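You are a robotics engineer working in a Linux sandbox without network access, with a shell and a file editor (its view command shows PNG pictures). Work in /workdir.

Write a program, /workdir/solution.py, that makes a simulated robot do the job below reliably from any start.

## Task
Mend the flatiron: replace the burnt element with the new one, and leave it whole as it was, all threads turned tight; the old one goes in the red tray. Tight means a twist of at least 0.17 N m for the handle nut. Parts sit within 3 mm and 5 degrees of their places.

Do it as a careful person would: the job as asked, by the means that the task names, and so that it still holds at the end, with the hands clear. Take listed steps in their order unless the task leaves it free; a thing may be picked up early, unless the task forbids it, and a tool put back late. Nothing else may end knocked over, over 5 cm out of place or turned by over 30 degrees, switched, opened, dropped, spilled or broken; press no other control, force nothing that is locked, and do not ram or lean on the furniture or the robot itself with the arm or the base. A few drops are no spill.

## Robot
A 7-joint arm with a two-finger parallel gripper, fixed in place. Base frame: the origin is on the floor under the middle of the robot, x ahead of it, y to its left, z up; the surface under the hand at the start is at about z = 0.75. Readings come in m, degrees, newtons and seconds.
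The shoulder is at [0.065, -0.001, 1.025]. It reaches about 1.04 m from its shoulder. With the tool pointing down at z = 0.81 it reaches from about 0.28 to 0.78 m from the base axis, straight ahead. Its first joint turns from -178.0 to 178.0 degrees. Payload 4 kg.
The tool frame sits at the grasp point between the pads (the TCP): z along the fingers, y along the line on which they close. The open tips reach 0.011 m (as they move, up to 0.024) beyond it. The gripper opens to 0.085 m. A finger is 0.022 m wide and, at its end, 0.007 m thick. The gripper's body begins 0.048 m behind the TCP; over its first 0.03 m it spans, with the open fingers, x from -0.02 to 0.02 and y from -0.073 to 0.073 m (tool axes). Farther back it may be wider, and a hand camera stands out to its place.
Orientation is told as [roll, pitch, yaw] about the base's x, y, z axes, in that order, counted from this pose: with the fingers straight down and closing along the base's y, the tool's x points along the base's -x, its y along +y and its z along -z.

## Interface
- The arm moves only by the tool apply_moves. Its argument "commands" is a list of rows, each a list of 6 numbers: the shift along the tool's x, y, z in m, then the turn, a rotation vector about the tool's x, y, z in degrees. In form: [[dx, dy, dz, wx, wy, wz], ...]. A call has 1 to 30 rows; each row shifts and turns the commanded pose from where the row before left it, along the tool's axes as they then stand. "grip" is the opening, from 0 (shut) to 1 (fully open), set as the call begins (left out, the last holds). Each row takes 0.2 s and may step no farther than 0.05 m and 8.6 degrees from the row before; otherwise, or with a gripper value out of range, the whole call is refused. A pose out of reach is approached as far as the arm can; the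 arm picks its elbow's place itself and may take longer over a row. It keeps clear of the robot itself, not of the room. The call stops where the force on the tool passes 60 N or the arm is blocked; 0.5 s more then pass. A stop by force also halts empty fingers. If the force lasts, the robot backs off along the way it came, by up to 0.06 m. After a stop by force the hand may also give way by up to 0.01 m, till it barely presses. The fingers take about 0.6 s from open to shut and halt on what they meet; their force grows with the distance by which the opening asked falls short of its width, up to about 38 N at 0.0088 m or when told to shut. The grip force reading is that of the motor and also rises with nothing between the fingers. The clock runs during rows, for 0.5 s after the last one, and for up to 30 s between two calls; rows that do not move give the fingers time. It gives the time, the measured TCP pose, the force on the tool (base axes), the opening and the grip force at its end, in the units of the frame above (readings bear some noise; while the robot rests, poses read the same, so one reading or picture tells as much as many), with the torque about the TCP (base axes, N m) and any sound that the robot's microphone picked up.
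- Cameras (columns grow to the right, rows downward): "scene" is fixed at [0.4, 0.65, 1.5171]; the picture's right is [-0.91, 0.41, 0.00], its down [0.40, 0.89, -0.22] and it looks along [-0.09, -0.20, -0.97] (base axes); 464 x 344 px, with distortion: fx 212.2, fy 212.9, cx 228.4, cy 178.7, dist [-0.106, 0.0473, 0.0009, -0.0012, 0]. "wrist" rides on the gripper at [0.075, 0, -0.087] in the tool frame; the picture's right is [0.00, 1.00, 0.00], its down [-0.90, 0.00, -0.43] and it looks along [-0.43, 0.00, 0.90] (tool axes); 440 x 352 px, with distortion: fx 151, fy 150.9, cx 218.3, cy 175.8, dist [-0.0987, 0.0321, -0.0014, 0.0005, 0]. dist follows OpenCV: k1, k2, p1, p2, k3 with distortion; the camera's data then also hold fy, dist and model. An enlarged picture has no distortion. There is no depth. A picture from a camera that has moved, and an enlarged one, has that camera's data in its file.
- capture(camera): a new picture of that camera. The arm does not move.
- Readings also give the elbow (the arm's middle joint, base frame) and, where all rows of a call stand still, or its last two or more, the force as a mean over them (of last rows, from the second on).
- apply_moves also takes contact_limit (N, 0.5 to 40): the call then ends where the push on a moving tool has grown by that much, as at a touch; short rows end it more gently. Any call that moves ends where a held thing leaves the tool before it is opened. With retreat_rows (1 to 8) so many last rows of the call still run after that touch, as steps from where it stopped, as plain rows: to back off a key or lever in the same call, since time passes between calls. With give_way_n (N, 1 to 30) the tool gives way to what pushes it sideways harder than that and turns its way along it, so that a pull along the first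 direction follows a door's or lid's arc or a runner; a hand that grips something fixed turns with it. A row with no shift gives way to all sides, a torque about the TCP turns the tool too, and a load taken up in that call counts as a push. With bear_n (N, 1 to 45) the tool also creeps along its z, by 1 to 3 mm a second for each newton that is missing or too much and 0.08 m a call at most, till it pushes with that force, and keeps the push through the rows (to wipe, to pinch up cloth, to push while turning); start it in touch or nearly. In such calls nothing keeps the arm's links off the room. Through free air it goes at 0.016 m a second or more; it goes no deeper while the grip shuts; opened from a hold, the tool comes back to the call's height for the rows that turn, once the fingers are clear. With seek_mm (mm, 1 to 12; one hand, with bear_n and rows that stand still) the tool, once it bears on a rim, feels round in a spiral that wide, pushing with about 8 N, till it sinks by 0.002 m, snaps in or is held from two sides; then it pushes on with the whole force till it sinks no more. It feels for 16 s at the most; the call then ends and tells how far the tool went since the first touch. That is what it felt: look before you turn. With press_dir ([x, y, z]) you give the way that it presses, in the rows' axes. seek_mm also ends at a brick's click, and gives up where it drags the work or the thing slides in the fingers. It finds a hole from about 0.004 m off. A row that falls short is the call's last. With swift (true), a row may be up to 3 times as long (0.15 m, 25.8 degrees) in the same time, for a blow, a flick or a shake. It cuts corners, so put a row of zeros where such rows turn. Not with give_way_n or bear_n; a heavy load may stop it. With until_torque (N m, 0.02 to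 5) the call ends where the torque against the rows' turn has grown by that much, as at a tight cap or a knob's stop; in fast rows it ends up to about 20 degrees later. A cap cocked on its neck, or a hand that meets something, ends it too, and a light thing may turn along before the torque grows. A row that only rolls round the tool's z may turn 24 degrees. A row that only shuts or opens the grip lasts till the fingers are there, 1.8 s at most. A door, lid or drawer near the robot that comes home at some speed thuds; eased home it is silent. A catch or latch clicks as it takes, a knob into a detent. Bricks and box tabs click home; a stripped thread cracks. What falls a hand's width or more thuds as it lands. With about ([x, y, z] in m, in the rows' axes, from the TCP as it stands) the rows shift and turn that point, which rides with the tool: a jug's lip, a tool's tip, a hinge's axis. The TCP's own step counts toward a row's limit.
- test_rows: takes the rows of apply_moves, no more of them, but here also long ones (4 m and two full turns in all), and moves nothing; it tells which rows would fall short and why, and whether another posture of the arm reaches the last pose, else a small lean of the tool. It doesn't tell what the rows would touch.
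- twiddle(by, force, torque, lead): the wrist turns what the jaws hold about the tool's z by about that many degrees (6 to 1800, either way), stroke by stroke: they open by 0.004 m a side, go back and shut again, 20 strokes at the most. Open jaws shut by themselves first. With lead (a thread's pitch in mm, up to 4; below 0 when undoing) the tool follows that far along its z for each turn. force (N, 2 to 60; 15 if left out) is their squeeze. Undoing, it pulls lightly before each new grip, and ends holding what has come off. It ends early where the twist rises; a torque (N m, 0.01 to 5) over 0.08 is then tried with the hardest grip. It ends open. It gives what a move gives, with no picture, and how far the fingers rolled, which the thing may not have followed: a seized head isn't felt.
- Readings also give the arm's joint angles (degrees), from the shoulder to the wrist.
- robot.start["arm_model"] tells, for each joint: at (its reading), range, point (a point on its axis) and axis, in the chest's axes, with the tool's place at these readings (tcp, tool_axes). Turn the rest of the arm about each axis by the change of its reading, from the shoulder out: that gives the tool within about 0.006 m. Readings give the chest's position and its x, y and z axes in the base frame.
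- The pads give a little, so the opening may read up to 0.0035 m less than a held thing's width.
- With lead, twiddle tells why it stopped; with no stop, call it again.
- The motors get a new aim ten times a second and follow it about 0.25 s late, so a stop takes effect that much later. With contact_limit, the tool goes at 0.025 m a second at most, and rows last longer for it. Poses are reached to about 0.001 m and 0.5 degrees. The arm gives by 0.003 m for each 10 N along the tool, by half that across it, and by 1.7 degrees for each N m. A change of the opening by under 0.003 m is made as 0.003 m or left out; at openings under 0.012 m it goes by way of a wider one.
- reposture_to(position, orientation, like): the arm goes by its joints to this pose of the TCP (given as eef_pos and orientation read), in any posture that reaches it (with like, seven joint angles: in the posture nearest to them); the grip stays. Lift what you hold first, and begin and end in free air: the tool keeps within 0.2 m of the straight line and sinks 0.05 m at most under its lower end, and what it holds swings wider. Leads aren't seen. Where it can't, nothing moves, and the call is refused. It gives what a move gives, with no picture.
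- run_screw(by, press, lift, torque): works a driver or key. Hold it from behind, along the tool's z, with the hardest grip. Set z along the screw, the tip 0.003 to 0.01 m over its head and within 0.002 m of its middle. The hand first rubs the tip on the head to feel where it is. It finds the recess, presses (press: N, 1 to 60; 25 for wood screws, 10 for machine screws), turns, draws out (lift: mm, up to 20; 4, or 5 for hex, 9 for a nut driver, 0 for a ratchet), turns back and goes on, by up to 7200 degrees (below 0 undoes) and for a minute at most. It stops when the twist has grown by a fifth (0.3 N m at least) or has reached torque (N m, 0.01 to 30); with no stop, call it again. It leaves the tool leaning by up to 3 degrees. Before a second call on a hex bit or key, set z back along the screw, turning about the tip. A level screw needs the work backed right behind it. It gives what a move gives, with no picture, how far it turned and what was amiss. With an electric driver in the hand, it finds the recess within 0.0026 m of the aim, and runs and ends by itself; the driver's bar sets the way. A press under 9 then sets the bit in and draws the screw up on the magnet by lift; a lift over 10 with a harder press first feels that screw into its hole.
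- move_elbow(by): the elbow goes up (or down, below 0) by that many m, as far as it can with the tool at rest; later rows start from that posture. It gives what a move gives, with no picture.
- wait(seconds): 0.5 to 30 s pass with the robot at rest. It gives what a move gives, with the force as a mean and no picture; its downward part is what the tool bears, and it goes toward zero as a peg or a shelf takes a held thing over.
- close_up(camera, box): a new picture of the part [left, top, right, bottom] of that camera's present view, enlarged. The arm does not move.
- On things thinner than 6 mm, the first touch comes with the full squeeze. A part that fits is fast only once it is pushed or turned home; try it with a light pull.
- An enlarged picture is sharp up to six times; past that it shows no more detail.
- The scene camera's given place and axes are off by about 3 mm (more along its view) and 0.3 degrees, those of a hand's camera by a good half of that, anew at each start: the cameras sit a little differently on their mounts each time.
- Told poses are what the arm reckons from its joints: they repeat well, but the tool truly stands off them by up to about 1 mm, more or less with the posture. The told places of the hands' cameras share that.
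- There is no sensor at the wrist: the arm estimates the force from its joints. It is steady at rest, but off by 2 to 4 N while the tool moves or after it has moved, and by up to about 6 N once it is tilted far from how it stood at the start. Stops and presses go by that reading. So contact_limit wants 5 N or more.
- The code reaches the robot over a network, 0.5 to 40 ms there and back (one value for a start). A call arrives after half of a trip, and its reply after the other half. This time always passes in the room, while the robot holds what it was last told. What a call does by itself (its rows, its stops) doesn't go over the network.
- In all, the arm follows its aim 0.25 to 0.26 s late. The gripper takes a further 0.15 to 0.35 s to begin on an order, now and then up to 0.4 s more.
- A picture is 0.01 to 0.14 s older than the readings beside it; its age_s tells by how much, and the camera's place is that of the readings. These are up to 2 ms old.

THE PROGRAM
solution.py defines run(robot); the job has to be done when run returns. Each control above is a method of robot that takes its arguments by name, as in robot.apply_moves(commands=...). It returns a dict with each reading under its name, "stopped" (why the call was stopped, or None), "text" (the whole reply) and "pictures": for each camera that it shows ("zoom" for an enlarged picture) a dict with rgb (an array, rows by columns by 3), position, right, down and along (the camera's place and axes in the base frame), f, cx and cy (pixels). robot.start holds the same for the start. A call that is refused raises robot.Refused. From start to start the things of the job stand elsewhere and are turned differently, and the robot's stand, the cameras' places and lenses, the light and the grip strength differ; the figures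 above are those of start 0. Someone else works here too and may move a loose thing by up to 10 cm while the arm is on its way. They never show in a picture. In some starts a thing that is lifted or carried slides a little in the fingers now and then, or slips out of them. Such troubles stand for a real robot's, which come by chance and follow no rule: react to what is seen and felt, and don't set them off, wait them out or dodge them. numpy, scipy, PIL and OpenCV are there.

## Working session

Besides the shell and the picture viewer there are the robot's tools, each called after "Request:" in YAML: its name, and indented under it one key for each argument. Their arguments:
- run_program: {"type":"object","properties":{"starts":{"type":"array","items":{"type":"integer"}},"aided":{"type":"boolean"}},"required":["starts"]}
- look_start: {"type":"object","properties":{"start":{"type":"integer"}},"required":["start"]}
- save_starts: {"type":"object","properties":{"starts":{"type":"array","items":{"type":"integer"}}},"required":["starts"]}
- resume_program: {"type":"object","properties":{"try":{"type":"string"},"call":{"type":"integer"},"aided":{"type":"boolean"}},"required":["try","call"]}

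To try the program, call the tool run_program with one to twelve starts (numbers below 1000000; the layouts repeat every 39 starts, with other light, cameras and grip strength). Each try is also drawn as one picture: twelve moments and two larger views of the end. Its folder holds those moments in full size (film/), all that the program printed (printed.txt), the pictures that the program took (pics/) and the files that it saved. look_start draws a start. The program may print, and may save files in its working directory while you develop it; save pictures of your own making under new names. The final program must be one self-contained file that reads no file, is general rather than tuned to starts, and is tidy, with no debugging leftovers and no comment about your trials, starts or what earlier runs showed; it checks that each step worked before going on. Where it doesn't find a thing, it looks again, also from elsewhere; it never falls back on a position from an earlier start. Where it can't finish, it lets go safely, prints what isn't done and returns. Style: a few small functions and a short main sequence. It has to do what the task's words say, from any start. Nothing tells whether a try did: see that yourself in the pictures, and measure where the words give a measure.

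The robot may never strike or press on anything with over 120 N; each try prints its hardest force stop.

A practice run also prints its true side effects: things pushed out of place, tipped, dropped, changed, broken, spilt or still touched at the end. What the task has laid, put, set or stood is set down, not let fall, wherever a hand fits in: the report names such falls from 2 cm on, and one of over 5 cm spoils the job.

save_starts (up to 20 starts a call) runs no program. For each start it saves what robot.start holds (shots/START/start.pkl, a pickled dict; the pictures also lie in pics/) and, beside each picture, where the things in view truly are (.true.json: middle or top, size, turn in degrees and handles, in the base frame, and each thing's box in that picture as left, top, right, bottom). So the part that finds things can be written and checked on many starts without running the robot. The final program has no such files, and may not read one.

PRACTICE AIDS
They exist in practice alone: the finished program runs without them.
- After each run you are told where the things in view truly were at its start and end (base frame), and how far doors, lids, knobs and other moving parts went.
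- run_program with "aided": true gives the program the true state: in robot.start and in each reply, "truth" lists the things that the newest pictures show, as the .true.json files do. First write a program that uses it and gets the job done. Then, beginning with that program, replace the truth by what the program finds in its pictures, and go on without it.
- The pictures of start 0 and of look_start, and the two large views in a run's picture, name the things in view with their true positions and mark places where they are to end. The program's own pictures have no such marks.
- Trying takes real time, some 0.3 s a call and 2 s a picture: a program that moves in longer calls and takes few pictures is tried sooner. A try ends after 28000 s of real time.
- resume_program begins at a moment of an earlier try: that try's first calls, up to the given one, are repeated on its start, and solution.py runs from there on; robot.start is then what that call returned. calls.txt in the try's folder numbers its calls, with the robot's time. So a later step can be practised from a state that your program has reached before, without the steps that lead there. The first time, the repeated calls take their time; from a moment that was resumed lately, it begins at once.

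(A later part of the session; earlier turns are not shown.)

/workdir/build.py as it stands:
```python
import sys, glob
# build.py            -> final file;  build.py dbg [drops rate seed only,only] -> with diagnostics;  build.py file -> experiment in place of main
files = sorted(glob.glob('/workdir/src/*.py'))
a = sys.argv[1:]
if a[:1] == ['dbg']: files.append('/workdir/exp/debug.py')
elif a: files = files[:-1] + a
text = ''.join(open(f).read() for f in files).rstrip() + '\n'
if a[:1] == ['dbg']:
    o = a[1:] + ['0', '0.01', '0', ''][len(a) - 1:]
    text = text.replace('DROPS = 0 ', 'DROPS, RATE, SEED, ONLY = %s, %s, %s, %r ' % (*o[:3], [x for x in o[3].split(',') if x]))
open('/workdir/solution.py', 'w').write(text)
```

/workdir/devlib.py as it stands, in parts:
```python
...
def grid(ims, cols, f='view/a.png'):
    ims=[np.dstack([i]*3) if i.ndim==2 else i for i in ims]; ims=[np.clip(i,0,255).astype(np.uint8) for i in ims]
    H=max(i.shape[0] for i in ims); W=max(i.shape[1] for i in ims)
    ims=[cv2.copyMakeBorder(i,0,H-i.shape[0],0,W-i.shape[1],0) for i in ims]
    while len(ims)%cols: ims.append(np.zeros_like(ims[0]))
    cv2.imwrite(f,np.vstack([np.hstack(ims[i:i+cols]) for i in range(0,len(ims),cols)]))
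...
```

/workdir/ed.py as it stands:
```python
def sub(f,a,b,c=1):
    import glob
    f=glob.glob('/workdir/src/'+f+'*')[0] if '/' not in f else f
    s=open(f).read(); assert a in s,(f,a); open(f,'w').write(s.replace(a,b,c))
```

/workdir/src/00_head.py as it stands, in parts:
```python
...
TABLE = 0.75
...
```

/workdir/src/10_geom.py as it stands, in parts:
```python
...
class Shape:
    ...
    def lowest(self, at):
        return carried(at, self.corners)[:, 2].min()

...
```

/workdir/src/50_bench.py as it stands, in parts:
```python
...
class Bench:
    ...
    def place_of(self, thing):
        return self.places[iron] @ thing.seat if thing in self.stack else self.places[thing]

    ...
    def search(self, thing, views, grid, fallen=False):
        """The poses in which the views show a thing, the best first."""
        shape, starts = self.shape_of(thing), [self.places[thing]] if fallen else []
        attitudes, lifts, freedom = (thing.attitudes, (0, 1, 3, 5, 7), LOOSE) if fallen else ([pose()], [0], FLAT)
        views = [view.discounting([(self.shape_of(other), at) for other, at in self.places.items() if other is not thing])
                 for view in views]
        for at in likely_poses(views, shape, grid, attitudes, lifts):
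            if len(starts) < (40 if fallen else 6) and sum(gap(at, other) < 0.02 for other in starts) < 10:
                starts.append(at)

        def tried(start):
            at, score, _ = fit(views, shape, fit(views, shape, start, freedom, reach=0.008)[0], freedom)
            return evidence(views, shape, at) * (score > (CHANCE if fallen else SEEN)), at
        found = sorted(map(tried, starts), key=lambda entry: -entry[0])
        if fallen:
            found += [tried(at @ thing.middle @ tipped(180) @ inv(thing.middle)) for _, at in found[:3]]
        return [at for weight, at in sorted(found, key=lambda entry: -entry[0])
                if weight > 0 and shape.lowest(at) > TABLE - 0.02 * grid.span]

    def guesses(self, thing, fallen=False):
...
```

```bash
cd /workdir && cat src/60_steps* src/90_main* exp/debug.py
```

```text
# ---------------------------------------------------------------- the nuts

STROKE = 200
FIRST_STROKE = 320
FREE_STROKES = 9
LEAD = 0.001 * STROKE / 360
ON_TIP = 0.0065
TIGHT = 0.17


def take_hold(bench):
    bench.arm.fingers(0)
    if not bench.grips_it():
        raise Mishap(f"the fingers missed the {bench.held.name}")


def unscrew(bench, free_strokes):
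    """Turns a gripped nut back, stroke by stroke, till a light pull takes it off its stud."""
    arm, nut, at = bench.arm, bench.held, bench.arm.aim
    for stroke in range(16):
        arm.roll(STROKE)
        if stroke >= free_strokes and arm.feel(raised(arm.aim, 0.012)):
            return
        arm.fingers(bench.grip.width + 0.012)
        arm.roll(-STROKE)
        arm.go(raised(at, LEAD * (stroke + 1)))
        take_hold(bench)
    raise Mishap(f"the {nut.name} doesn't come off")


def start_thread(bench):
    """Turns the held nut on the tip of its stud and tries with a light pull that the thread has caught."""
    arm = bench.arm
    at = arm.aim @ bench.hold
    arm.follow([raised(at, -0.0015 * share) @ pose(yaw=-FIRST_STROKE * share) @ inv(bench.hold)
                for share in np.linspace(0, 1, 41)[1:]])
    turned = arm.aim
    if arm.feel(raised(turned, 0.008)):
        raise Mishap(f"the thread of the {bench.held.name} didn't catch")
    arm.go(turned)


def final_stroke(arm):
    """Turns a nut in small steps till the pads ride over its knurls, which makes the opening ripple.

    Gives the highest torque read by then, or None if the nut has followed to the stroke's end.
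    """
    openings, torques = [arm.opening], []
    for _ in range(STROKE // 6):
        arm.roll(-6)
        openings.append(arm.opening)
        torques.append(arm.torque)
        changes = np.diff(openings)
        if np.count_nonzero(np.diff(np.sign(changes[abs(changes) > 0.0002]))) >= 3:
            return np.mean(sorted(torques[-15:])[-3:])
    return None


def screw_down(bench):
    """Turns a started nut down its stud till it holds against more than the twist that counts as tight."""
    arm, nut = bench.arm, bench.held
    seat, bench.hold = bench.places[iron] @ nut.seat, inv(nut.grip)
    arm.fingers(bench.grip.width + 0.012)
    for stroke in range(16):
        arm.go(facing(raised(seat @ nut.grip, max(0, FREE_STROKES - stroke) * LEAD), twist(arm.aim)))
        arm.roll(round(STROKE / 2 - twist(arm.aim)))
        take_hold(bench)
        torque = final_stroke(arm) if stroke >= FREE_STROKES else arm.roll(-STROKE)
        arm.fingers(bench.grip.width + 0.012)
        if torque is not None and torque - arm.torque > TIGHT:
            print(f"the {nut.name} is tight at about {torque - arm.torque:.2f} N m")
            return
    raise Mishap(f"the {nut.name} doesn't get tight")


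# ---------------------------------------------------------------- picking and placing

SWING = 108 - EDGE_LEAN


def lower(arm, goal, tolerance):
    """Feels its way down to a pose; tells whether the load came to rest there."""
    for limit in (6, 9):
        arm.feel(raised(goal, -0.006), limit)
        if arm.hand[2, 3] < goal[2, 3] + tolerance:
            return arm.hand[2, 3] > goal[2, 3] - 0.0045
    return False


def lift(bench):
    """Lifts the held thing straight up, gently while it may be on the studs; tells whether it came."""
    arm, at = bench.arm, bench.arm.aim @ bench.hold
    on_studs = TABLE + STUD_TOP + 0.005 - bench.held.shape.lowest(at)
    by_iron = bench.held is not iron and gap(at, bench.places[iron]) < 0.1 and at[2, 3] > TABLE + 0.005
    if by_iron and on_studs > 0 and not arm.feel(raised(arm.aim, on_studs), 12, step=0.005):
        return False
    return arm.go(at_height(arm.aim, bench.carry_height(arm.aim)), step=0.02)


def pick_up(bench, thing):
    arm, mounted = bench.arm, thing in bench.stack
    if mounted or thing is iron:
        bench.locate(iron, overhead(iron, yaw_of(thing.grip)))
        grip = thing.grips[0]
    else:
        bench.find(thing)
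        grip = bench.best_grip(thing)
    goal = bench.place_of(thing) @ grip.hand
    bench.failed.append(goal)
    screwed = thing in nuts and grip is thing.grips[0] and bench.over_seat(thing, bench.place_of(thing))
    if screwed:
        goal = facing(goal, -STROKE / 2)
    above = goal @ pose(z=0.025 if mounted else 0.1)
    bench.travel(above, grip=min(1.0, (grip.width + JAW_ROOM) / FULL_OPENING))
    arm.go(above)
    if not arm.feel(goal, 8, step=0.005) and apart(arm.hand, goal) > 0.005:
        arm.go(above)
        raise Mishap(f"the fingers met something by the {thing.name}")
    bench.held, bench.grip, bench.hold = thing, grip, inv(grip.hand)
    if mounted:
        bench.stack.remove(thing)
    else:
        del bench.places[thing]
    take_hold(bench)
    if screwed:
        unscrew(bench, FREE_STROKES if mounted else 0)
    if not lift(bench):
        raise Mishap(f"the {thing.name} didn't come up")
    bench.failed.clear()


def let_go(bench):
    """Opens and draws the hand back, and notes where that leaves the thing: on its seat or under the hand."""
    arm, thing, at = bench.arm, bench.held, bench.arm.hand @ bench.hold
    arm.fingers(arm.opening + 0.014)
    bench.held = None
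    bench.note_place(thing, at)
    back = arm.aim @ pose(z=0.04)
    arm.follow(between(arm.aim, back, 0.02) + between(back, at_height(back, max(back[2, 3], LOOK_HEIGHT))))
    if bench.over_seat(thing, at) and bench.sees_seated(thing):
        del bench.places[thing]
        bench.stack.append(thing)


def set_down(bench, goal):
    """Lowers the hand to a pose at which its load meets the table, and lets go."""
    bench.travel(goal)
    bench.arm.go(raised(goal, 0.03))
    if not lower(bench.arm, goal, 0.008):
        raise Mishap(f"the {bench.held.name} didn't come to rest where it should")
    let_go(bench)


def lay(bench, place):
    """Sets the held part down level at a place and sees where it lies."""
    part = bench.held
    bench.travel(place @ inv(bench.hold))
    bench.check_hold()
    set_down(bench, place @ inv(bench.hold))
    bench.places[part] = place
    bench.find(part)


def turning_place(bench, hands, outline):
    """A place in the open for an outline, over which the hand can take some poses."""
    taken, here = bench.outlines(bench.places), bench.arm.aim[:3, 3]
    place = bench.table.best_place(hands, outline, taken, taken, lambda spots, _: norm(spots - here, axis=1) / 3)
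    if place is None:
        raise Mishap(f"no room to turn the {bench.held.name}")
    return place


def turn_up(bench):
    """Sets down a part that is held in a makeshift grip, as near to upright as the hand can lean it."""
    part, pitch = bench.held, round(tilt_of(bench.hold))
    hand = tipped(0, pitch % 90)
    hand = raised(hand, -part.shape.lowest(hand @ bench.hold))
    regrip = hand @ bench.hold @ part.grip if pitch < 90 else hand @ tipped(0, -30 - pitch % 90)
    outline = np.vstack([carried(hand @ bench.hold, part.shape.corners), carried(hand, KNUCKLES)])
    set_down(bench, turning_place(bench, [hand, regrip], outline) @ hand)


def turn_over(bench):
    """Swings a flat part that is held by its edges past the vertical and lays it down about its far end."""
    arm, part = bench.arm, bench.held
    pads = (inv(bench.hold) @ pose(z=-EDGE_DEPTH))[0, 3]
    side, yaw = np.sign(pads), 180 * (bench.hold[1, 1] < 0)
    length = (side * (pads - part.shape.corners[:, 0])).max()

    def hand(degrees, span):
        x, z = side * np.cos(np.radians(degrees)), np.sin(np.radians(degrees))
        return (pose(pads - side * length + span * x, 0, max(span * z, 0.012))
                @ tipped(0, side * degrees * SWING / 90) @ pose(0, 0, EDGE_DEPTH, yaw))
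    place = turning_place(bench, [hand(90, length), hand(0, length), part.grip],
                          np.vstack([part.shape.outline, carried(hand(0, length), 1.3 * KNUCKLES)]))
    arm.go(at_height(arm.aim, OVER_IRON + length))
    bench.travel(place @ hand(90, length))
    arm.feel(place @ hand(90, 0.9 * length), step=0.004)
    span = (arm.aim @ pose(z=-EDGE_DEPTH))[2, 3] - TABLE
    arm.follow([place @ hand(degrees, span) for degrees in range(88, -1, -2)])
    bench.hold = inv(arm.hand) @ place
    let_go(bench)


def parking_place(bench, part):
    """A place on the bare top for a part that leaves room for the larger ones that have yet to come off."""
    taken, tall, home = bench.outlines(bench.places), bench.outlines([iron]), bench.places[iron][:3, 3]
    waiting = bench.stack[1:] if burnt in bench.stack else []
    for thing in sorted([part] + waiting, key=lambda thing: -len(thing.shape.outline)):
        outline = np.vstack([thing.shape.outline, carried(thing.grip, KNUCKLES)])
        place = bench.table.best_place([thing.grip], outline, taken, tall, lambda spots, _: norm(spots - home, axis=1) / 3)
        if place is None:
            raise Mishap(f"no room to lay the {thing.name} down")
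        if thing is part:
            return place
        taken.append(carried(place, outline))


def park(bench):
    lay(bench, parking_place(bench, bench.held))


def lay_in_tray(bench):
    def inside(at):
        return min((at @ pose(yaw=turn) @ pose(-0.012, 0, TRAY_FLOOR) for turn in tray.turns),
                   key=lambda place: radius(place @ burnt.grip))
    bench.locate(tray, lambda at: bench.aside(inside(at)))
    lay(bench, inside(bench.places[tray]))
    bench.locate(tray, overhead(tray, wrap(yaw_of(bench.arm.aim) - yaw_of(bench.places[tray]))))
    if not bench.in_tray(burnt, bench.places[burnt]):
        raise Mishap("the burnt element isn't in the tray")


def thread_on(bench, offset):
    """Lowers the held part over the studs; tells whether it got down to its seat."""
    arm, part = bench.arm, bench.held

    def seat(at):
        return raised(facing(at @ part.seat, FIRST_STROKE / 2), ON_TIP) if part in nuts else at @ part.seat
    bench.locate(iron, lambda at: bench.aside(seat(at)))
    bench.travel(seat(bench.places[iron]) @ inv(bench.hold))
    if not bench.check_hold():
        return False
    goal, hold = seat(bench.places[iron]) @ offset @ inv(bench.hold), bench.hold
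    tips = raised(goal, TABLE + STUD_TOP - (goal @ hold)[2, 3])
    arm.go(raised(tips, 0.008))
    if part not in nuts:
        if not arm.feel(raised(tips, -0.008)) or not bench.check_hold() or apart(hold, bench.hold) > 0.005:
            return False
    return lower(arm, goal, 0.003 if part in nuts else 0.01)


def put_on(bench):
    part = bench.held
    for offset in (pose(), pose(), pose(0.0012), pose(-0.0012), pose(0, 0.0012), pose(0, -0.0012)):
        if thread_on(bench, offset):
            break
        if not lift(bench):
            raise Mishap(f"the {part.name} is stuck on the studs")
    else:
        park(bench)
        raise Mishap(f"the {part.name} doesn't go over the studs")
    if part in nuts:
        start_thread(bench)
        screw_down(bench)
    let_go(bench)
    if part not in bench.stack:
        raise Mishap(f"the {part.name} isn't on its seat")


def leave_hold(bench):
    """Lets go of whatever is in the fingers, once it rests on something, and lifts the hand."""
    arm = bench.arm
    if bench.held:
        if arm.opening > 0.003:
            arm.feel(raised(arm.aim, TABLE - 0.005 - bench.held.shape.lowest(arm.aim @ bench.hold)), step=0.004)
        let_go(bench)
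    arm.go(at_height(arm.aim, max(arm.aim[2, 3], LOOK_HEIGHT)))


def transfer(bench, thing, put):
    """Picks a thing up and puts it away; after a mishap it goes on from wherever the thing then is."""
    for attempt in range(12):
        try:
            if attempt and not (bench.grips_it() and lift(bench)):
                leave_hold(bench)
            if bench.held is None:
                pick_up(bench, thing)
            if bench.grip is not thing.grips[0]:
                (turn_over if bench.grip.width > 0.05 else turn_up)(bench)
                continue
            if thing is not iron:
                bench.check_hold()
            return put(bench)
        except Mishap as mishap:
            print(mishap)
    raise Mishap(f"gave up on the {thing.name}")


def take_off(bench, part):
    """Takes a part off the iron and lays it by, at a place that is first seen to be still bare."""
    for _ in range(4):
        place = parking_place(bench, part)
        bench.travel(overhead(part, yaw_of(part.grip))(place))
        view = bench.look_at(part.shape, place)
        for thing, at in bench.places.items():
            view.block(bench.shape_of(thing), at)
        if bench.table.still_bare(view, carried(place, part.shape.outline)):
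            break
    transfer(bench, part, park)


def slide_iron(bench, place):
    def slide(bench):
        bench.arm.go(raised(place @ iron.grip, 0.003), step=0.004)
        let_go(bench)
        bench.locate(iron, overhead(iron))
        if gap(bench.places[iron], place) > 0.008:
            raise Mishap("the iron didn't slide to its place")
    transfer(bench, iron, slide)


def place_within_reach(bench):
    """Where the iron has to stand for the hand to work upright all over it; None if it stands so already."""
    at = bench.places[iron]
    if max(radius(at @ part.seat @ part.grip) for part in bench.stack) < 0.695:
        return None
    taken = bench.outlines(thing for thing in bench.places if thing is not iron)

    def cost(spots, yaw):
        rear = norm((spots + (pose(yaw=yaw) @ burnt.grip)[:3, 3] - SHOULDER)[:, :2], axis=1)
        return 2 * norm(spots - at[:3, 3], axis=1) + abs(wrap(yaw - yaw_of(at))) / 100 + 100 * (rear - 0.685).clip(0)
    return bench.table.best_place([iron.grip], SOLE.outline, taken, [], cost, yaw_of(at) + np.arange(-20, 21, 5))


# ---------------------------------------------------------------- the job

def plan(bench):
    """The steps of the job, each as its words, the function that does it and what that is given."""
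    steps = [(f"take the {part.name} off", take_off, part) for part in (*nuts, handle, hood, plate)]
    steps += [("lay the burnt element in the red tray", transfer, burnt, lay_in_tray)]
    steps += [(f"put the {part.name} on", transfer, part, put_on) for part in (fresh, plate, hood, handle, *nuts)]
    home, nearer = bench.places[iron], place_within_reach(bench)
    if nearer is None:
        return steps
    return [("slide the iron within reach", slide_iron, nearer), *steps, ("slide the iron back", slide_iron, home)]


def withdraw(bench):
    """Sets down what the hand may still hold and takes the hand clear."""
    for step in ([park] if bench.held not in (None, iron) else []) + [leave_hold]:
        try:
            step(bench)
        except Mishap as mishap:
            print(mishap)
    bench.arm.go(at_height(bench.arm.aim, OVER_ALL))


def run(robot):
    bench, steps = Bench(robot), [("the whole job",)]
    try:
        survey(bench)
        calibrate(bench)
        steps = plan(bench)
        while steps:
            _, step, *arguments = steps[0]
            step(bench, *arguments)
            steps.pop(0)
        print("The iron is mended.")
    except (Mishap, robot.Refused) as reason:
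        print(f"Stopped: {reason}. Not done: {'; '.join(step[0] for step in steps)}.")
    withdraw(bench)


# ==== diagnostics (practice only)
import time, functools, traceback, pickle, random
np.set_printoptions(suppress=True, linewidth=200)
D = dict(arm=None, truth={}, t0=time.time(), drops=0)
DROPS = 0   # set by build.py: how many things the harness lets fall in a try
def _mm(a, b): return ' '.join('%.1f' % x for x in six_of(inv(a) @ b) * [1e3, 1e3, 1e3, 1, 1, 1])
def _p(a): return 'None' if a is None else '(%.4f %.4f %.4f y%.1f t%.1f)' % (*a[:3, 3], yaw_of(a), tilt_of(a))
def _now(): return '%6.1f #%d' % (D['arm'].reading['clock'], D['n']) if D['arm'] else ''
class _Robot:
    def __init__(s, r):
        s._r = r; s.start = r.start; s.Refused = r.Refused; D['n'] = 0
        s.rng = random.Random(int(r.start['pictures']['wrist']['rgb'].sum()) + SEED)
    def _drop(s, kw):
        b = D.get('bench'); rows = kw['commands']
        if not b or b.held in (None, iron) or D['drops'] >= DROPS or 'grip' in kw or D.get('screwing') or b.arm.opening > b.grip.width + 0.004: return None
        if ONLY and not any(o in b.held.name for o in ONLY): return None
        if b.held.shape.lowest(b.arm.aim @ b.hold) < TABLE + 0.01 or s.rng.random() > RATE * len(rows) * (0.3 if 'contact_limit' in kw else 1): return None
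        k = s.rng.randrange(len(rows)) + 1
        r = s.raw('apply_moves', **{**kw, 'commands': rows[:k]})
        if r['stopped']: return r
        D['drops'] += 1
        s.raw('apply_moves', commands=[[0] * 6] * 3, grip=(r['opening'] + 0.012) / 0.085)
        r = dict(s.raw('apply_moves', commands=[[0] * 6], grip=0))
        print(_now(), 'DROPPED', b.held.name, _p(b.arm.hand @ b.hold), r['eef_pos'])
        r['stopped'] = 'the held thing left the tool'
        return r
    def raw(s, name, **kw):
        r = getattr(s._r, name)(**kw); D['n'] += 1
        if r.get('truth'): D['truth'] = r['truth']
        if 'eef_pos' in r:
            o = {k: v for k, v in kw.items() if k not in ('commands', 'position', 'orientation', 'like')}
            line = '%s #%d %s n%d %s p%s o%s F%s M%s w%s q3 %s q7 %s %s %s' % (r['clock'], D['n'], name, len(kw.get('commands', [])), o, r['eef_pos'], r['orientation'], r['force'], r['wrist_torque'], r['opening'], r['joint angles'][2], r['joint angles'][6], r['stopped'] or '', r.get('sound', ''))
            D['log'].write(line + '\n')
            if r.get('sound') or (r['stopped'] and 'contact_limit' not in kw) or 'left' in str(r['stopped']): print('   !!', line)
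        else: D['log'].write('#%d %s %s\n' % (D['n'], name, kw))
        D['log'].flush()
        return r
    def __getattr__(s, name):
        return lambda **kw: (name == 'apply_moves' and s._drop(kw)) or s.raw(name, **kw)
def _wrap(owner, name, after=None, before=None, always=None):
    f = owner[name] if isinstance(owner, dict) else getattr(owner, name)
    @functools.wraps(f)
    def g(*a, **k):
        if before: before(*a, **k)
        try: r = f(*a, **k)
        finally:
            if always: always()
        if after: after(r, *a, **k)
        return r
    if isinstance(owner, dict): owner[name] = g
    else: setattr(owner, name, g)
G = globals()
def _truth(*keys): return [(t['name'], t.get('centre'), t.get('yaw'), t.get('tilt')) for t in D['truth'] if not keys or any(k in t['name'] for k in keys)]
def _key(t): return t.name.split()[-1] if t is not iron else 'sole'
def _fit(r, views, shape, start, freedom=FLAT, reach=0.005, **k):
    if D.get('inner') or D.get('searching'): return
    kind = [n for n, v in G.items() if v is freedom and n.isupper()]
    print(_now(), '     fit', kind, 'score %.2f' % r[1], 'moved', _mm(start, r[0]), _p(r[0]), 'mount ' + _mm(np.eye(4), r[2]) if k else '')
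    D['fits'].append((D['n'], kind, start, r[0], r[1], D['arm'].mount, D['arm'].opening, D['bench'].held and D['bench'].held.name, D['bench'].hold, [p.name for p in D['bench'].stack]))
def _search(r, s, t, views, grid, fallen=False):
    print(_now(), '  search', t.name, len(views), 'fallen' if fallen else '', len(r), *[_p(a) for a in r[:3]], 'cpu %.1f' % (time.process_time() - D['cpu']), [x[1:] for x in _truth(_key(t))] if fallen else '')
    D['searches'].append(dict(n=D['n'], thing=t.name, views=len(views), corner=grid.corner, shape=grid.shape, fallen=fallen, found=r, mount=s.arm.mount, opening=s.arm.opening,
                              places={k.name: v for k, v in s.places.items()}, stack=[p.name for p in s.stack], truth=D['truth']))
_wrap(G, 'fit', _fit)
_wrap(G, 'best_fit', lambda r, v, sh, st, o, fr: _fit(r, [v], sh, st, fr), lambda *a: D.update(inner=1), lambda: D.update(inner=0))
_wrap(Bench, '__init__', lambda r, s, robot: D.update(arm=s.arm, bench=s))
_wrap(Bench, 'search', _search, lambda *a, **k: D.update(searching=1, cpu=time.process_time()), lambda: D.update(searching=0))
_wrap(Bench, 'check_hold', lambda r, s: print(_now(), '  hold', r, s.held.name, _mm(inv(s.held.grip), s.hold), s.arm.opening))
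_wrap(Bench, 'examine', lambda r, s, t, at: print(_now(), '  examined', t.name, r, _p(s.places[t])))
_wrap(Bench, 'best_grip', lambda r, s, t: print(_now(), '  grip', t.name, [i for i, g in enumerate(t.grips) if g is r], 'hand', _p(s.places[t] @ r.hand), 'twist %.0f' % twist(s.places[t] @ r.hand)))
_wrap(G, 'final_stroke', lambda r, a: print(_now(), '  final stroke', r, 'twist %.0f' % twist(a.aim)))
_wrap(Bench, 'sees_seated', lambda r, s, t: print(_now(), '  seated', t.name, r))
_wrap(Table, 'still_bare', lambda r, s, *a: print(_now(), '  bare', r))
_wrap(G, 'lower', lambda r, a, g, t: print(_now(), '  lowered', r, 'over %.1f' % ((a.hand - g)[2, 3] * 1e3), a.reading['force'], bool(a.reading['stopped'])))
_wrap(Mishap, '__init__', lambda r, s, *a: print(_now(), 'MISHAP', *a))
for _n in ('unscrew', 'start_thread', 'screw_down'):
    _wrap(G, _n, before=lambda *a: D.update(screwing=1), always=lambda: D.update(screwing=0))
for _n in ('pick_up', 'set_down', 'put_on', 'thread_on', 'start_thread', 'screw_down', 'leave_hold', 'turn_up', 'turn_over', 'lay', 'slide_iron'):
    _wrap(G, _n, before=lambda b, *a, n=_n, **k: print(_now(), n.upper(), *[x.name if isinstance(x, Thing) else _p(x) for x in a], b.held and b.held.name, 'real %.0f' % (time.time() - D['t0'])))
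_pick_up, _plan, _done = pick_up, plan, set()
def pick_up(bench, thing):
    mounted = thing in bench.stack
    _pick_up(bench, thing)
    R = bench.arm.robot
    if DROPS < 0 and mounted and thing not in _done and (not ONLY or any(o in thing.name for o in ONLY)):
        _done.add(thing)
        if R.rng.random() < RATE:
            w = 0.02 if thing in (handle, *nuts) else 0.04
            bench.arm.go(bench.arm.aim @ pose(R.rng.uniform(-0.03, 0.03), R.rng.uniform(-w, w)))
            print(_now(), 'DROPPED', thing.name, _p(bench.arm.hand @ bench.hold))
            bench.arm.rows([pose()] * 3, grip=(bench.arm.opening + 0.012) / 0.085); bench.arm.fingers(0)
            raise Mishap('harness drop')
def plan(bench):
    steps = _plan(bench)
    if DROPS < 0: steps = steps[:[s[0] for s in steps].index('put the new element on')]
    return steps
_transfer = transfer
def transfer(bench, thing, put):
    D['mishaps'] = 0
    return _transfer(bench, thing, put)
class _Cap(BaseException): pass
def _count(b, t):
    D['mishaps'] += 1
    if D['mishaps'] > 6: print('Stopped by the harness on', t.name); raise _Cap
_wrap(G, 'pick_up', before=_count)
_run = run
def run(robot):
    import sys, io
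    D['log'] = open('moves.txt', 'w'); D['fits'] = []; D['searches'] = []
    out = sys.stdout; sys.stdout = f = open('log.txt', 'w', buffering=1)
    try: _run(_Robot(robot))
    except _Cap: pass
    except Exception: traceback.print_exc(file=f)
    finally:
        sys.stdout = out; f.close()
        b = D.get('bench')
        pickle.dump(dict(fits=D['fits'], searches=D['searches'], table=b and b.table and vars(b.table) | {'grid': vars(b.table.grid)}), open('state.pkl', 'wb'))
        L = open('log.txt').read().splitlines()
        for l in [l for l in L[:-1] if 'MISHAP' in l and 'harness' not in l or 'is tight' in l][:4] + [l for l in L if l.startswith(('Stopped', 'The iron', 'Traceback'))]: print(l[:70])
```

```bash
cd /workdir && cat ed.py t18.py ds.sh t25.py t26.py ev.sh lg.sh fitsview.py | head -220
```

```text
def sub(f,a,b,c=1):
    import glob
    f=glob.glob('/workdir/src/'+f+'*')[0] if '/' not in f else f
    s=open(f).read(); assert a in s,(f,a); open(f,'w').write(s.replace(a,b,c))
from fitsview import *
class B0(Bench):
    def __init__(s): s.stack=[burnt, plate, hood, handle]+nuts; s.places={}; s.held=None
seen=set()
for run in sorted(glob.glob('runs/01[7-9]*')+glob.glob('runs/02*'),reverse=True):
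    s=int(run.split('start')[1])
    if s in seen: continue
    pics=sorted(glob.glob(run+'/pics/*zoom.png'),key=lambda f:int(os.path.basename(f).split('_')[0]))[:3]
    if len(pics)<3: continue
    seen.add(s); L=layout(s); b=B0(); t=time.time()
    sc=b.search(iron,[mkview(run+'/pics/000_scene.png')],Grid(polar(bearing(L['iron'])+20,.5,TABLE),.8))
    t1=time.time(); views=[mkview(f) for f in pics]
    f={th:b.search(th,views,Grid(L['iron'],.64)) for th in (iron,fresh,tray)}
    print(s,'scene',len(sc),sc and mm(L['iron'],sc[0])[[0,1,5]],*[(len(f[th]),f[th] and mm(L[k],f[th][0])[[0,1,5]].tolist()) for th,k in ((iron,'iron'),(fresh,'element'),(tray,'tray'))],'t %.1f %.1f'%(t1-t,time.time()-t1))
python3 t25.py /tmp/c1.pkl 024_start44:161,184,193 024_start71:89,107,116 024_start55:103,274,283 024_start40:89 023_start52:196,202,225,370 & python3 t25.py /tmp/c2.pkl 024_start41:91,206 024_start63:206 023_start60:301,307 023_start52:566 023_start39:451; wait; python3 t26.py /tmp/c1.pkl /tmp/c2.pkl
from fitsview import *
import scipy.linalg as sl
def ev(views, shape, at):
    A=np.zeros((2,2)); Bm=np.eye(2)*1e-6
    for view in views:
        edges=view.edges_of(shape,at)
        if not len(edges): continue
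        n,off,w=view.match(edges,at,view.camera,1.5); agree=(w>0)&(abs(off)<1.2)
        ways=edges[:,3:]@at[:2,:3].T
        A+=(ways.T*agree)@ways; Bm+=ways.T@ways
    return A,Bm
def cands(x):
    V=views_of(x); th=T[x['thing']]; b=x['bench']; got=[]
    W=[v.discounting([(b.shape_of(o),p) for o,p in b.places.items() if o is not th]) for v in V]
    f0=fit; G=globals()
    def f(*a,**k):
        r=f0(*a,**k)
        if not k: got.append(r)
        return r
    Bench.search.__globals__['fit']=f
    try: b.search(th,V,x['grid'],True)
    finally: Bench.search.__globals__['fit']=f0
    return [(at,s,*ev(W,th.shape,at)) for at,s,_ in got]
out=[]
for r,ns in [(a.split(':')[0],[int(n) for n in a.split(':')[1].split(',') if n]) for a in sys.argv[2:]]:
  for x in searches('runs/'+r):
    if x['n'] in ns:
        t=time.time(); out.append((r,x['n'],x['thing'],x['close'],x['truth'],cands(x),time.time()-t))
pickle.dump(out,open(sys.argv[1],'wb'))
from fitsview import *
import scipy.linalg as sl
KEY={'rear nut':'handle nut','front nut':'handle nut','handle':'iron handle','hood':'iron hood'}
for r,n,name,close,truth,C,t in [x for f in sys.argv[1:] for x in pickle.load(open(f,'rb'))]:
    th=T[name]; tr=[x for x in truth if x['name']==KEY.get(name,name)]
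    def ok(at): return any(norm((at@th.middle)[:3,3]-x['centre'])<(.008 if close else .015) and abs(tilt_of(at)-x['tilt'])<(12 if close else 999) for x in tr)
    def d(c): return '' if c is None else 's%.2f ev%.2f e3 %3.0f/%3.0f e4 %3.0f (%.2f %.2f %.3f t%.0f)'%(c[1],sl.eigh(c[2],c[3])[0][0],np.linalg.eigvalsh(c[2]-.3*c[3])[0],np.trace(c[2]-.3*c[3]),np.trace(c[2]-.42*c[3]),*c[0][:3,3],tilt_of(c[0]))
    C=[c for c in C if th.shape.lowest(c[0])>TABLE-.008]; key=lambda c:np.trace(c[2]-.35*c[3])*(np.linalg.eigvalsh(c[2]-.3*c[3])[0]>0)
    print(r[9:],n,name[-6:],'C' if close else 'O','%.0fs'%t,'T:',d(max((c for c in C if ok(c[0])),key=key,default=None)),'| F:',d(max((c for c in C if not ok(c[0])),key=key,default=None)))
#!/bin/bash
# ev.sh run [max lines] [width]: notable events
grep -E "DROPPED|MISHAP|!!|examined|TURN_|grip .* \[[1-9]|lowered False|hold False|bare False|seated .* False|SLIDE|fallen|Traceback|Error" runs/$1/log.txt | grep -v harness | sed -E "s/ +/ /g" | head -${2:-20} | cut -c1-${3:-200}
#!/bin/bash
# lg.sh run from to [width]: log lines between two clock times
awk -v a=$2 -v b=$3 '{t=($1=="!!")?$2:$1; if (t+0>0) c=t+0; if (c>=a && c<=b) print}' runs/$1/log.txt | sed -E "s/\[\('iron sole.*//; s/ +/ /g" | cut -c1-${4:-190}
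from devlib import *
def fits(run):
    """Pairs each logged fit with its picture."""
    S=pickle.load(open(run+'/state.pkl','rb'))
    calls=[int(l.split()[0][1:]) for l in open(run+'/moves.txt') if 'close_up' in l]
    pics=dict(zip(calls,sorted(glob.glob(run+'/pics/*zoom.png'),key=lambda f:int(os.path.basename(f).split('_')[0]))))
    out=[]
    for n,kind,start,end,score,mount,opening,held,hold,stack in S['fits']:
        if n in pics: out.append(dict(n=n,kind=kind[0] if kind else '',start=start,end=end,score=score,mount=mount,opening=opening,held=held,hold=hold,stack=stack,f=pics[n]))
    return out
T={t.name:t for t in [iron,tray,burnt,fresh,plate,hood,handle]+nuts}
def view_of(x): return mkview(x['f'],x['opening'],x['mount'])
def pics_of(run):
    calls=[int(l.split()[0][1:]) for l in open(run+'/moves.txt') if 'close_up' in l]
    return dict(zip(calls,sorted(glob.glob(run+'/pics/*zoom.png'),key=lambda f:int(os.path.basename(f).split('_')[0]))))
class B(Bench):
    def __init__(s, x=None):
        s.held=None; s.failed=[]
        if x: s.stack=[T[n] for n in x['stack']]; s.places={T[n]:a for n,a in x['places'].items()}
def searches(run):
    S=pickle.load(open(run+'/state.pkl','rb')); P=pics_of(run); out=[]
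    tb=Table.__new__(Table); vars(tb).update(S['table']); g=Grid.__new__(Grid); vars(g).update(tb.grid); tb.grid=g
    for x in S['searches']:
        if not x['fallen']: continue
        g=Grid.__new__(Grid); g.corner,g.shape=x['corner'],x['shape']; g.span=g.shape[0]*CELL/2; x['grid']=g
        x['close']=g.shape[0]<=100
        ns=[n for n in P if n<=x['n']]
        if x['close'] or x['views']==3: x['files']=[P[n] for n in ns[-x['views']:]]
        else: x['files']=last+[P[n] for n in ns[-2:]]
        if not x['close']: last=x['files']
        x['bench']=B(x); x['bench'].table=tb; out.append(x)
    return out
def views_of(x): return [mkview(f,x['opening'],x['mount']) for f in x['files']]
```

```bash
cd /workdir && python3 - <<'E'
from ed import sub
sub('50','''        return [at for weight, at in sorted(found, key=lambda entry: -entry[0])
                if weight > 0 and shape.lowest(at) > TABLE - 0.02 * grid.span]
''','''        twins = [self.place_of(other) for other in (*self.places, *self.stack)
                 if other is not thing and other.shape is thing.shape]
        return [at for weight, at in sorted(found, key=lambda entry: -entry[0])
                if weight > 0 and shape.lowest(at) > TABLE - 0.02 * grid.span
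                and all(norm(((at - twin) @ thing.middle)[:3, 3]) > 0.018 for twin in twins)]
''')
E
cat devlib.py | head -40; python3 build.py && time python3 t18.py
```

```text
import json, glob, pickle, time, sys, os
for f in sorted(glob.glob('/workdir/src/[0-8]*.py')): exec(compile(open(f).read(), f, 'exec'))
from dev import load
TO_CAM = np.eye(4); TO_CAM[:3,:3]=np.array([[0,1,0],[0.9028,0,0.43],[0.43,0,-0.9028]]).T; TO_CAM[:3,3]=[-0.075,0,0.0867]
def mkview(f, opening=0.085, mount=np.eye(4)):
    v = View(load(f), mount)
    if 'scene' not in f:
        v.hand = v.camera @ inv(mount) @ inv(TO_CAM); v.block(hand_shape(opening), v.hand)
    return v
def layout(s):
    t={}
    for c in ('scene','wrist'):
        for x in json.load(open(f'/workdir/shots/{s%39}/pics/000_{c}.true.json'))['things']: t[x['name']]=x
    h=t['iron handle']; e=t['new element']; r=t['red tray']
    return dict(iron=pose(*h['centre'][:2],TABLE,t['iron hood']['yaw']), element=pose(*e['centre'][:2],TABLE,e['yaw'])@pose(-0.006), tray=pose(*(r.get('top') or r['centre'])[:2],TABLE,r['yaw']+90))
def draw(view, items, sc=2):
    im = cv2.resize(view.rgb[...,::-1].astype(np.uint8), None, fx=sc, fy=sc, interpolation=cv2.INTER_CUBIC)
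    for shape, at in items:
        e = view.edges_of(shape, at)
        if not len(e): continue
        n, off, w = view.match(e, at, view.camera, 1.5)
        for (u,v),o,ww in zip(view.project(carried(at,e[:,:3])),off,w):
            cv2.circle(im,(int((u+.5)*sc*16-8),int((v+.5)*sc*16-8)),14,(0,255,0) if ww>0 and abs(o)<1.2 else (0,0,255),-1,cv2.LINE_AA,4)
    return im
def grid(ims, cols, f='view/a.png'):
    ims=[np.dstack([i]*3) if i.ndim==2 else i for i in ims]; ims=[np.clip(i,0,255).astype(np.uint8) for i in ims]
    H=max(i.shape[0] for i in ims); W=max(i.shape[1] for i in ims)
    ims=[cv2.copyMakeBorder(i,0,H-i.shape[0],0,W-i.shape[1],0) for i in ims]
    while len(ims)%cols: ims.append(np.zeros_like(ims[0]))
    cv2.imwrite(f,np.vstack([np.hstack(ims[i:i+cols]) for i in range(0,len(ims),cols)]))
def mm(a,b): return (six_of(inv(a)@b)*[1e3,1e3,1e3,1,1,1]).round(1)
np.set_printoptions(suppress=True, linewidth=170)

WHOLE=joined([(SOLE,pose()),(HOOD,pose(z=.0105)),(HANDLE,pose(z=.039))]+[(NUT,pose(x,0,.089)) for x in STUDS])Traceback (most recent call last):
  File "/workdir/t18.py", line 13, in <module>
    f={th:b.search(th,views,Grid(L['iron'],.64)) for th in (iron,fresh,tray)}
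          ~~~~~~~~^^^^^^^^^^^^^^^^^^^^^^^^^^^^^^
  File "/workdir/src/50_bench.py", line 154, in search
    twins = [self.place_of(other) for other in (*self.places, *self.stack)
             ~~~~~~~~~~~~~^^^^^^^
  File "/workdir/src/50_bench.py", line 37, in place_of
    return self.places[iron] @ thing.seat if thing in self.stack else self.places[thing]
           ~~~~~~~~~~~^^^^^^
KeyError: <devlib.Thing object at 0x7febffff7b60>

real	0m13.761s
user	0m13.216s
sys	0m0.823s
```

```bash
cd /workdir && python3 - <<'E'
from ed import sub
sub('50','''                 if other is not thing and other.shape is thing.shape]''','''                 if fallen and other is not thing and other.shape is thing.shape]''')
E
time python3 t18.py
```

```text
71 scene 1 [ 0.9  4.6 -0.7] (1, [-0.8, 1.2, -0.4]) (1, [0.1, 2.0, 0.1]) (2, [0.7, -0.1, 179.8]) t 4.9 10.2
63 scene 1 [-2.1  2.4 -0.3] (1, [-0.5, 1.3, -0.5]) (1, [1.2, -0.4, -0.0]) (1, [0.1, 0.9, 179.9]) t 3.8 10.4
55 scene 1 [ 3.8  4.  -0.1] (1, [-2.6, 0.4, 0.0]) (1, [0.3, 0.8, 0.6]) (1, [-0.9, 0.6, 0.4]) t 3.1 8.8
44 scene 1 [-2.7 -0.5 -0.4] (1, [1.1, -1.8, -0.5]) (1, [-1.0, 1.8, 0.3]) (2, [1.1, -1.3, 179.8]) t 3.4 7.7
41 scene 1 [-7.4  4.6 -0.3] (1, [-0.7, 1.0, 0.2]) (1, [1.5, 0.4, -0.5]) (1, [-2.4, -0.7, -0.3]) t 3.4 9.4
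40 scene 1 [-6.2  0.2  0.2] (1, [-1.8, 1.4, 0.3]) (1, [-2.1, -0.8, -0.3]) (1, [-0.8, 0.6, -179.9]) t 4.0 10.0
60 scene 1 [ 3.2 -3.2  0.8] (1, [-1.7, -0.3, 0.2]) (1, [-0.4, -0.5, -0.2]) (1, [-0.5, 0.1, -179.7]) t 3.4 10.0
52 scene 1 [ 0.5 -5.8  0.2] (1, [-2.2, -3.3, 0.2]) (1, [-1.3, 2.7, 0.1]) (1, [-2.3, -1.4, 0.1]) t 3.7 8.8
47 scene 1 [ 0.2 -4.   0.4] (1, [0.2, 0.4, -0.0]) (1, [0.1, 0.2, 0.4]) (1, [0.7, -0.3, 0.4]) t 3.3 10.4
39 scene 1 [ 3.1  2.4 -0.2] (1, [-1.9, -1.6, -0.5]) (1, [0.5, 3.1, -0.5]) (1, [-1.8, -1.5, -0.4]) t 4.0 11.0
59 scene 1 [-7.9 -0.9  0.1] (1, [-2.3, -1.8, -0.2]) (1, [-0.9, 5.6, -0.7]) (2, [-0.1, -2.2, -179.6]) t 4.1 10.4
75 scene 1 [-2.4  5.7 -0.4] (1, [0.7, -0.2, -0.0]) (1, [-0.5, 0.6, -0.3]) (1, [1.5, 0.5, -179.6]) t 4.0 8.9
real	2m42.334s
user	2m38.052s
sys	0m5.806s
```

```bash
cd /workdir && python3 build.py dbg && python3 -c "import solution"
```

```text
(no output)
```

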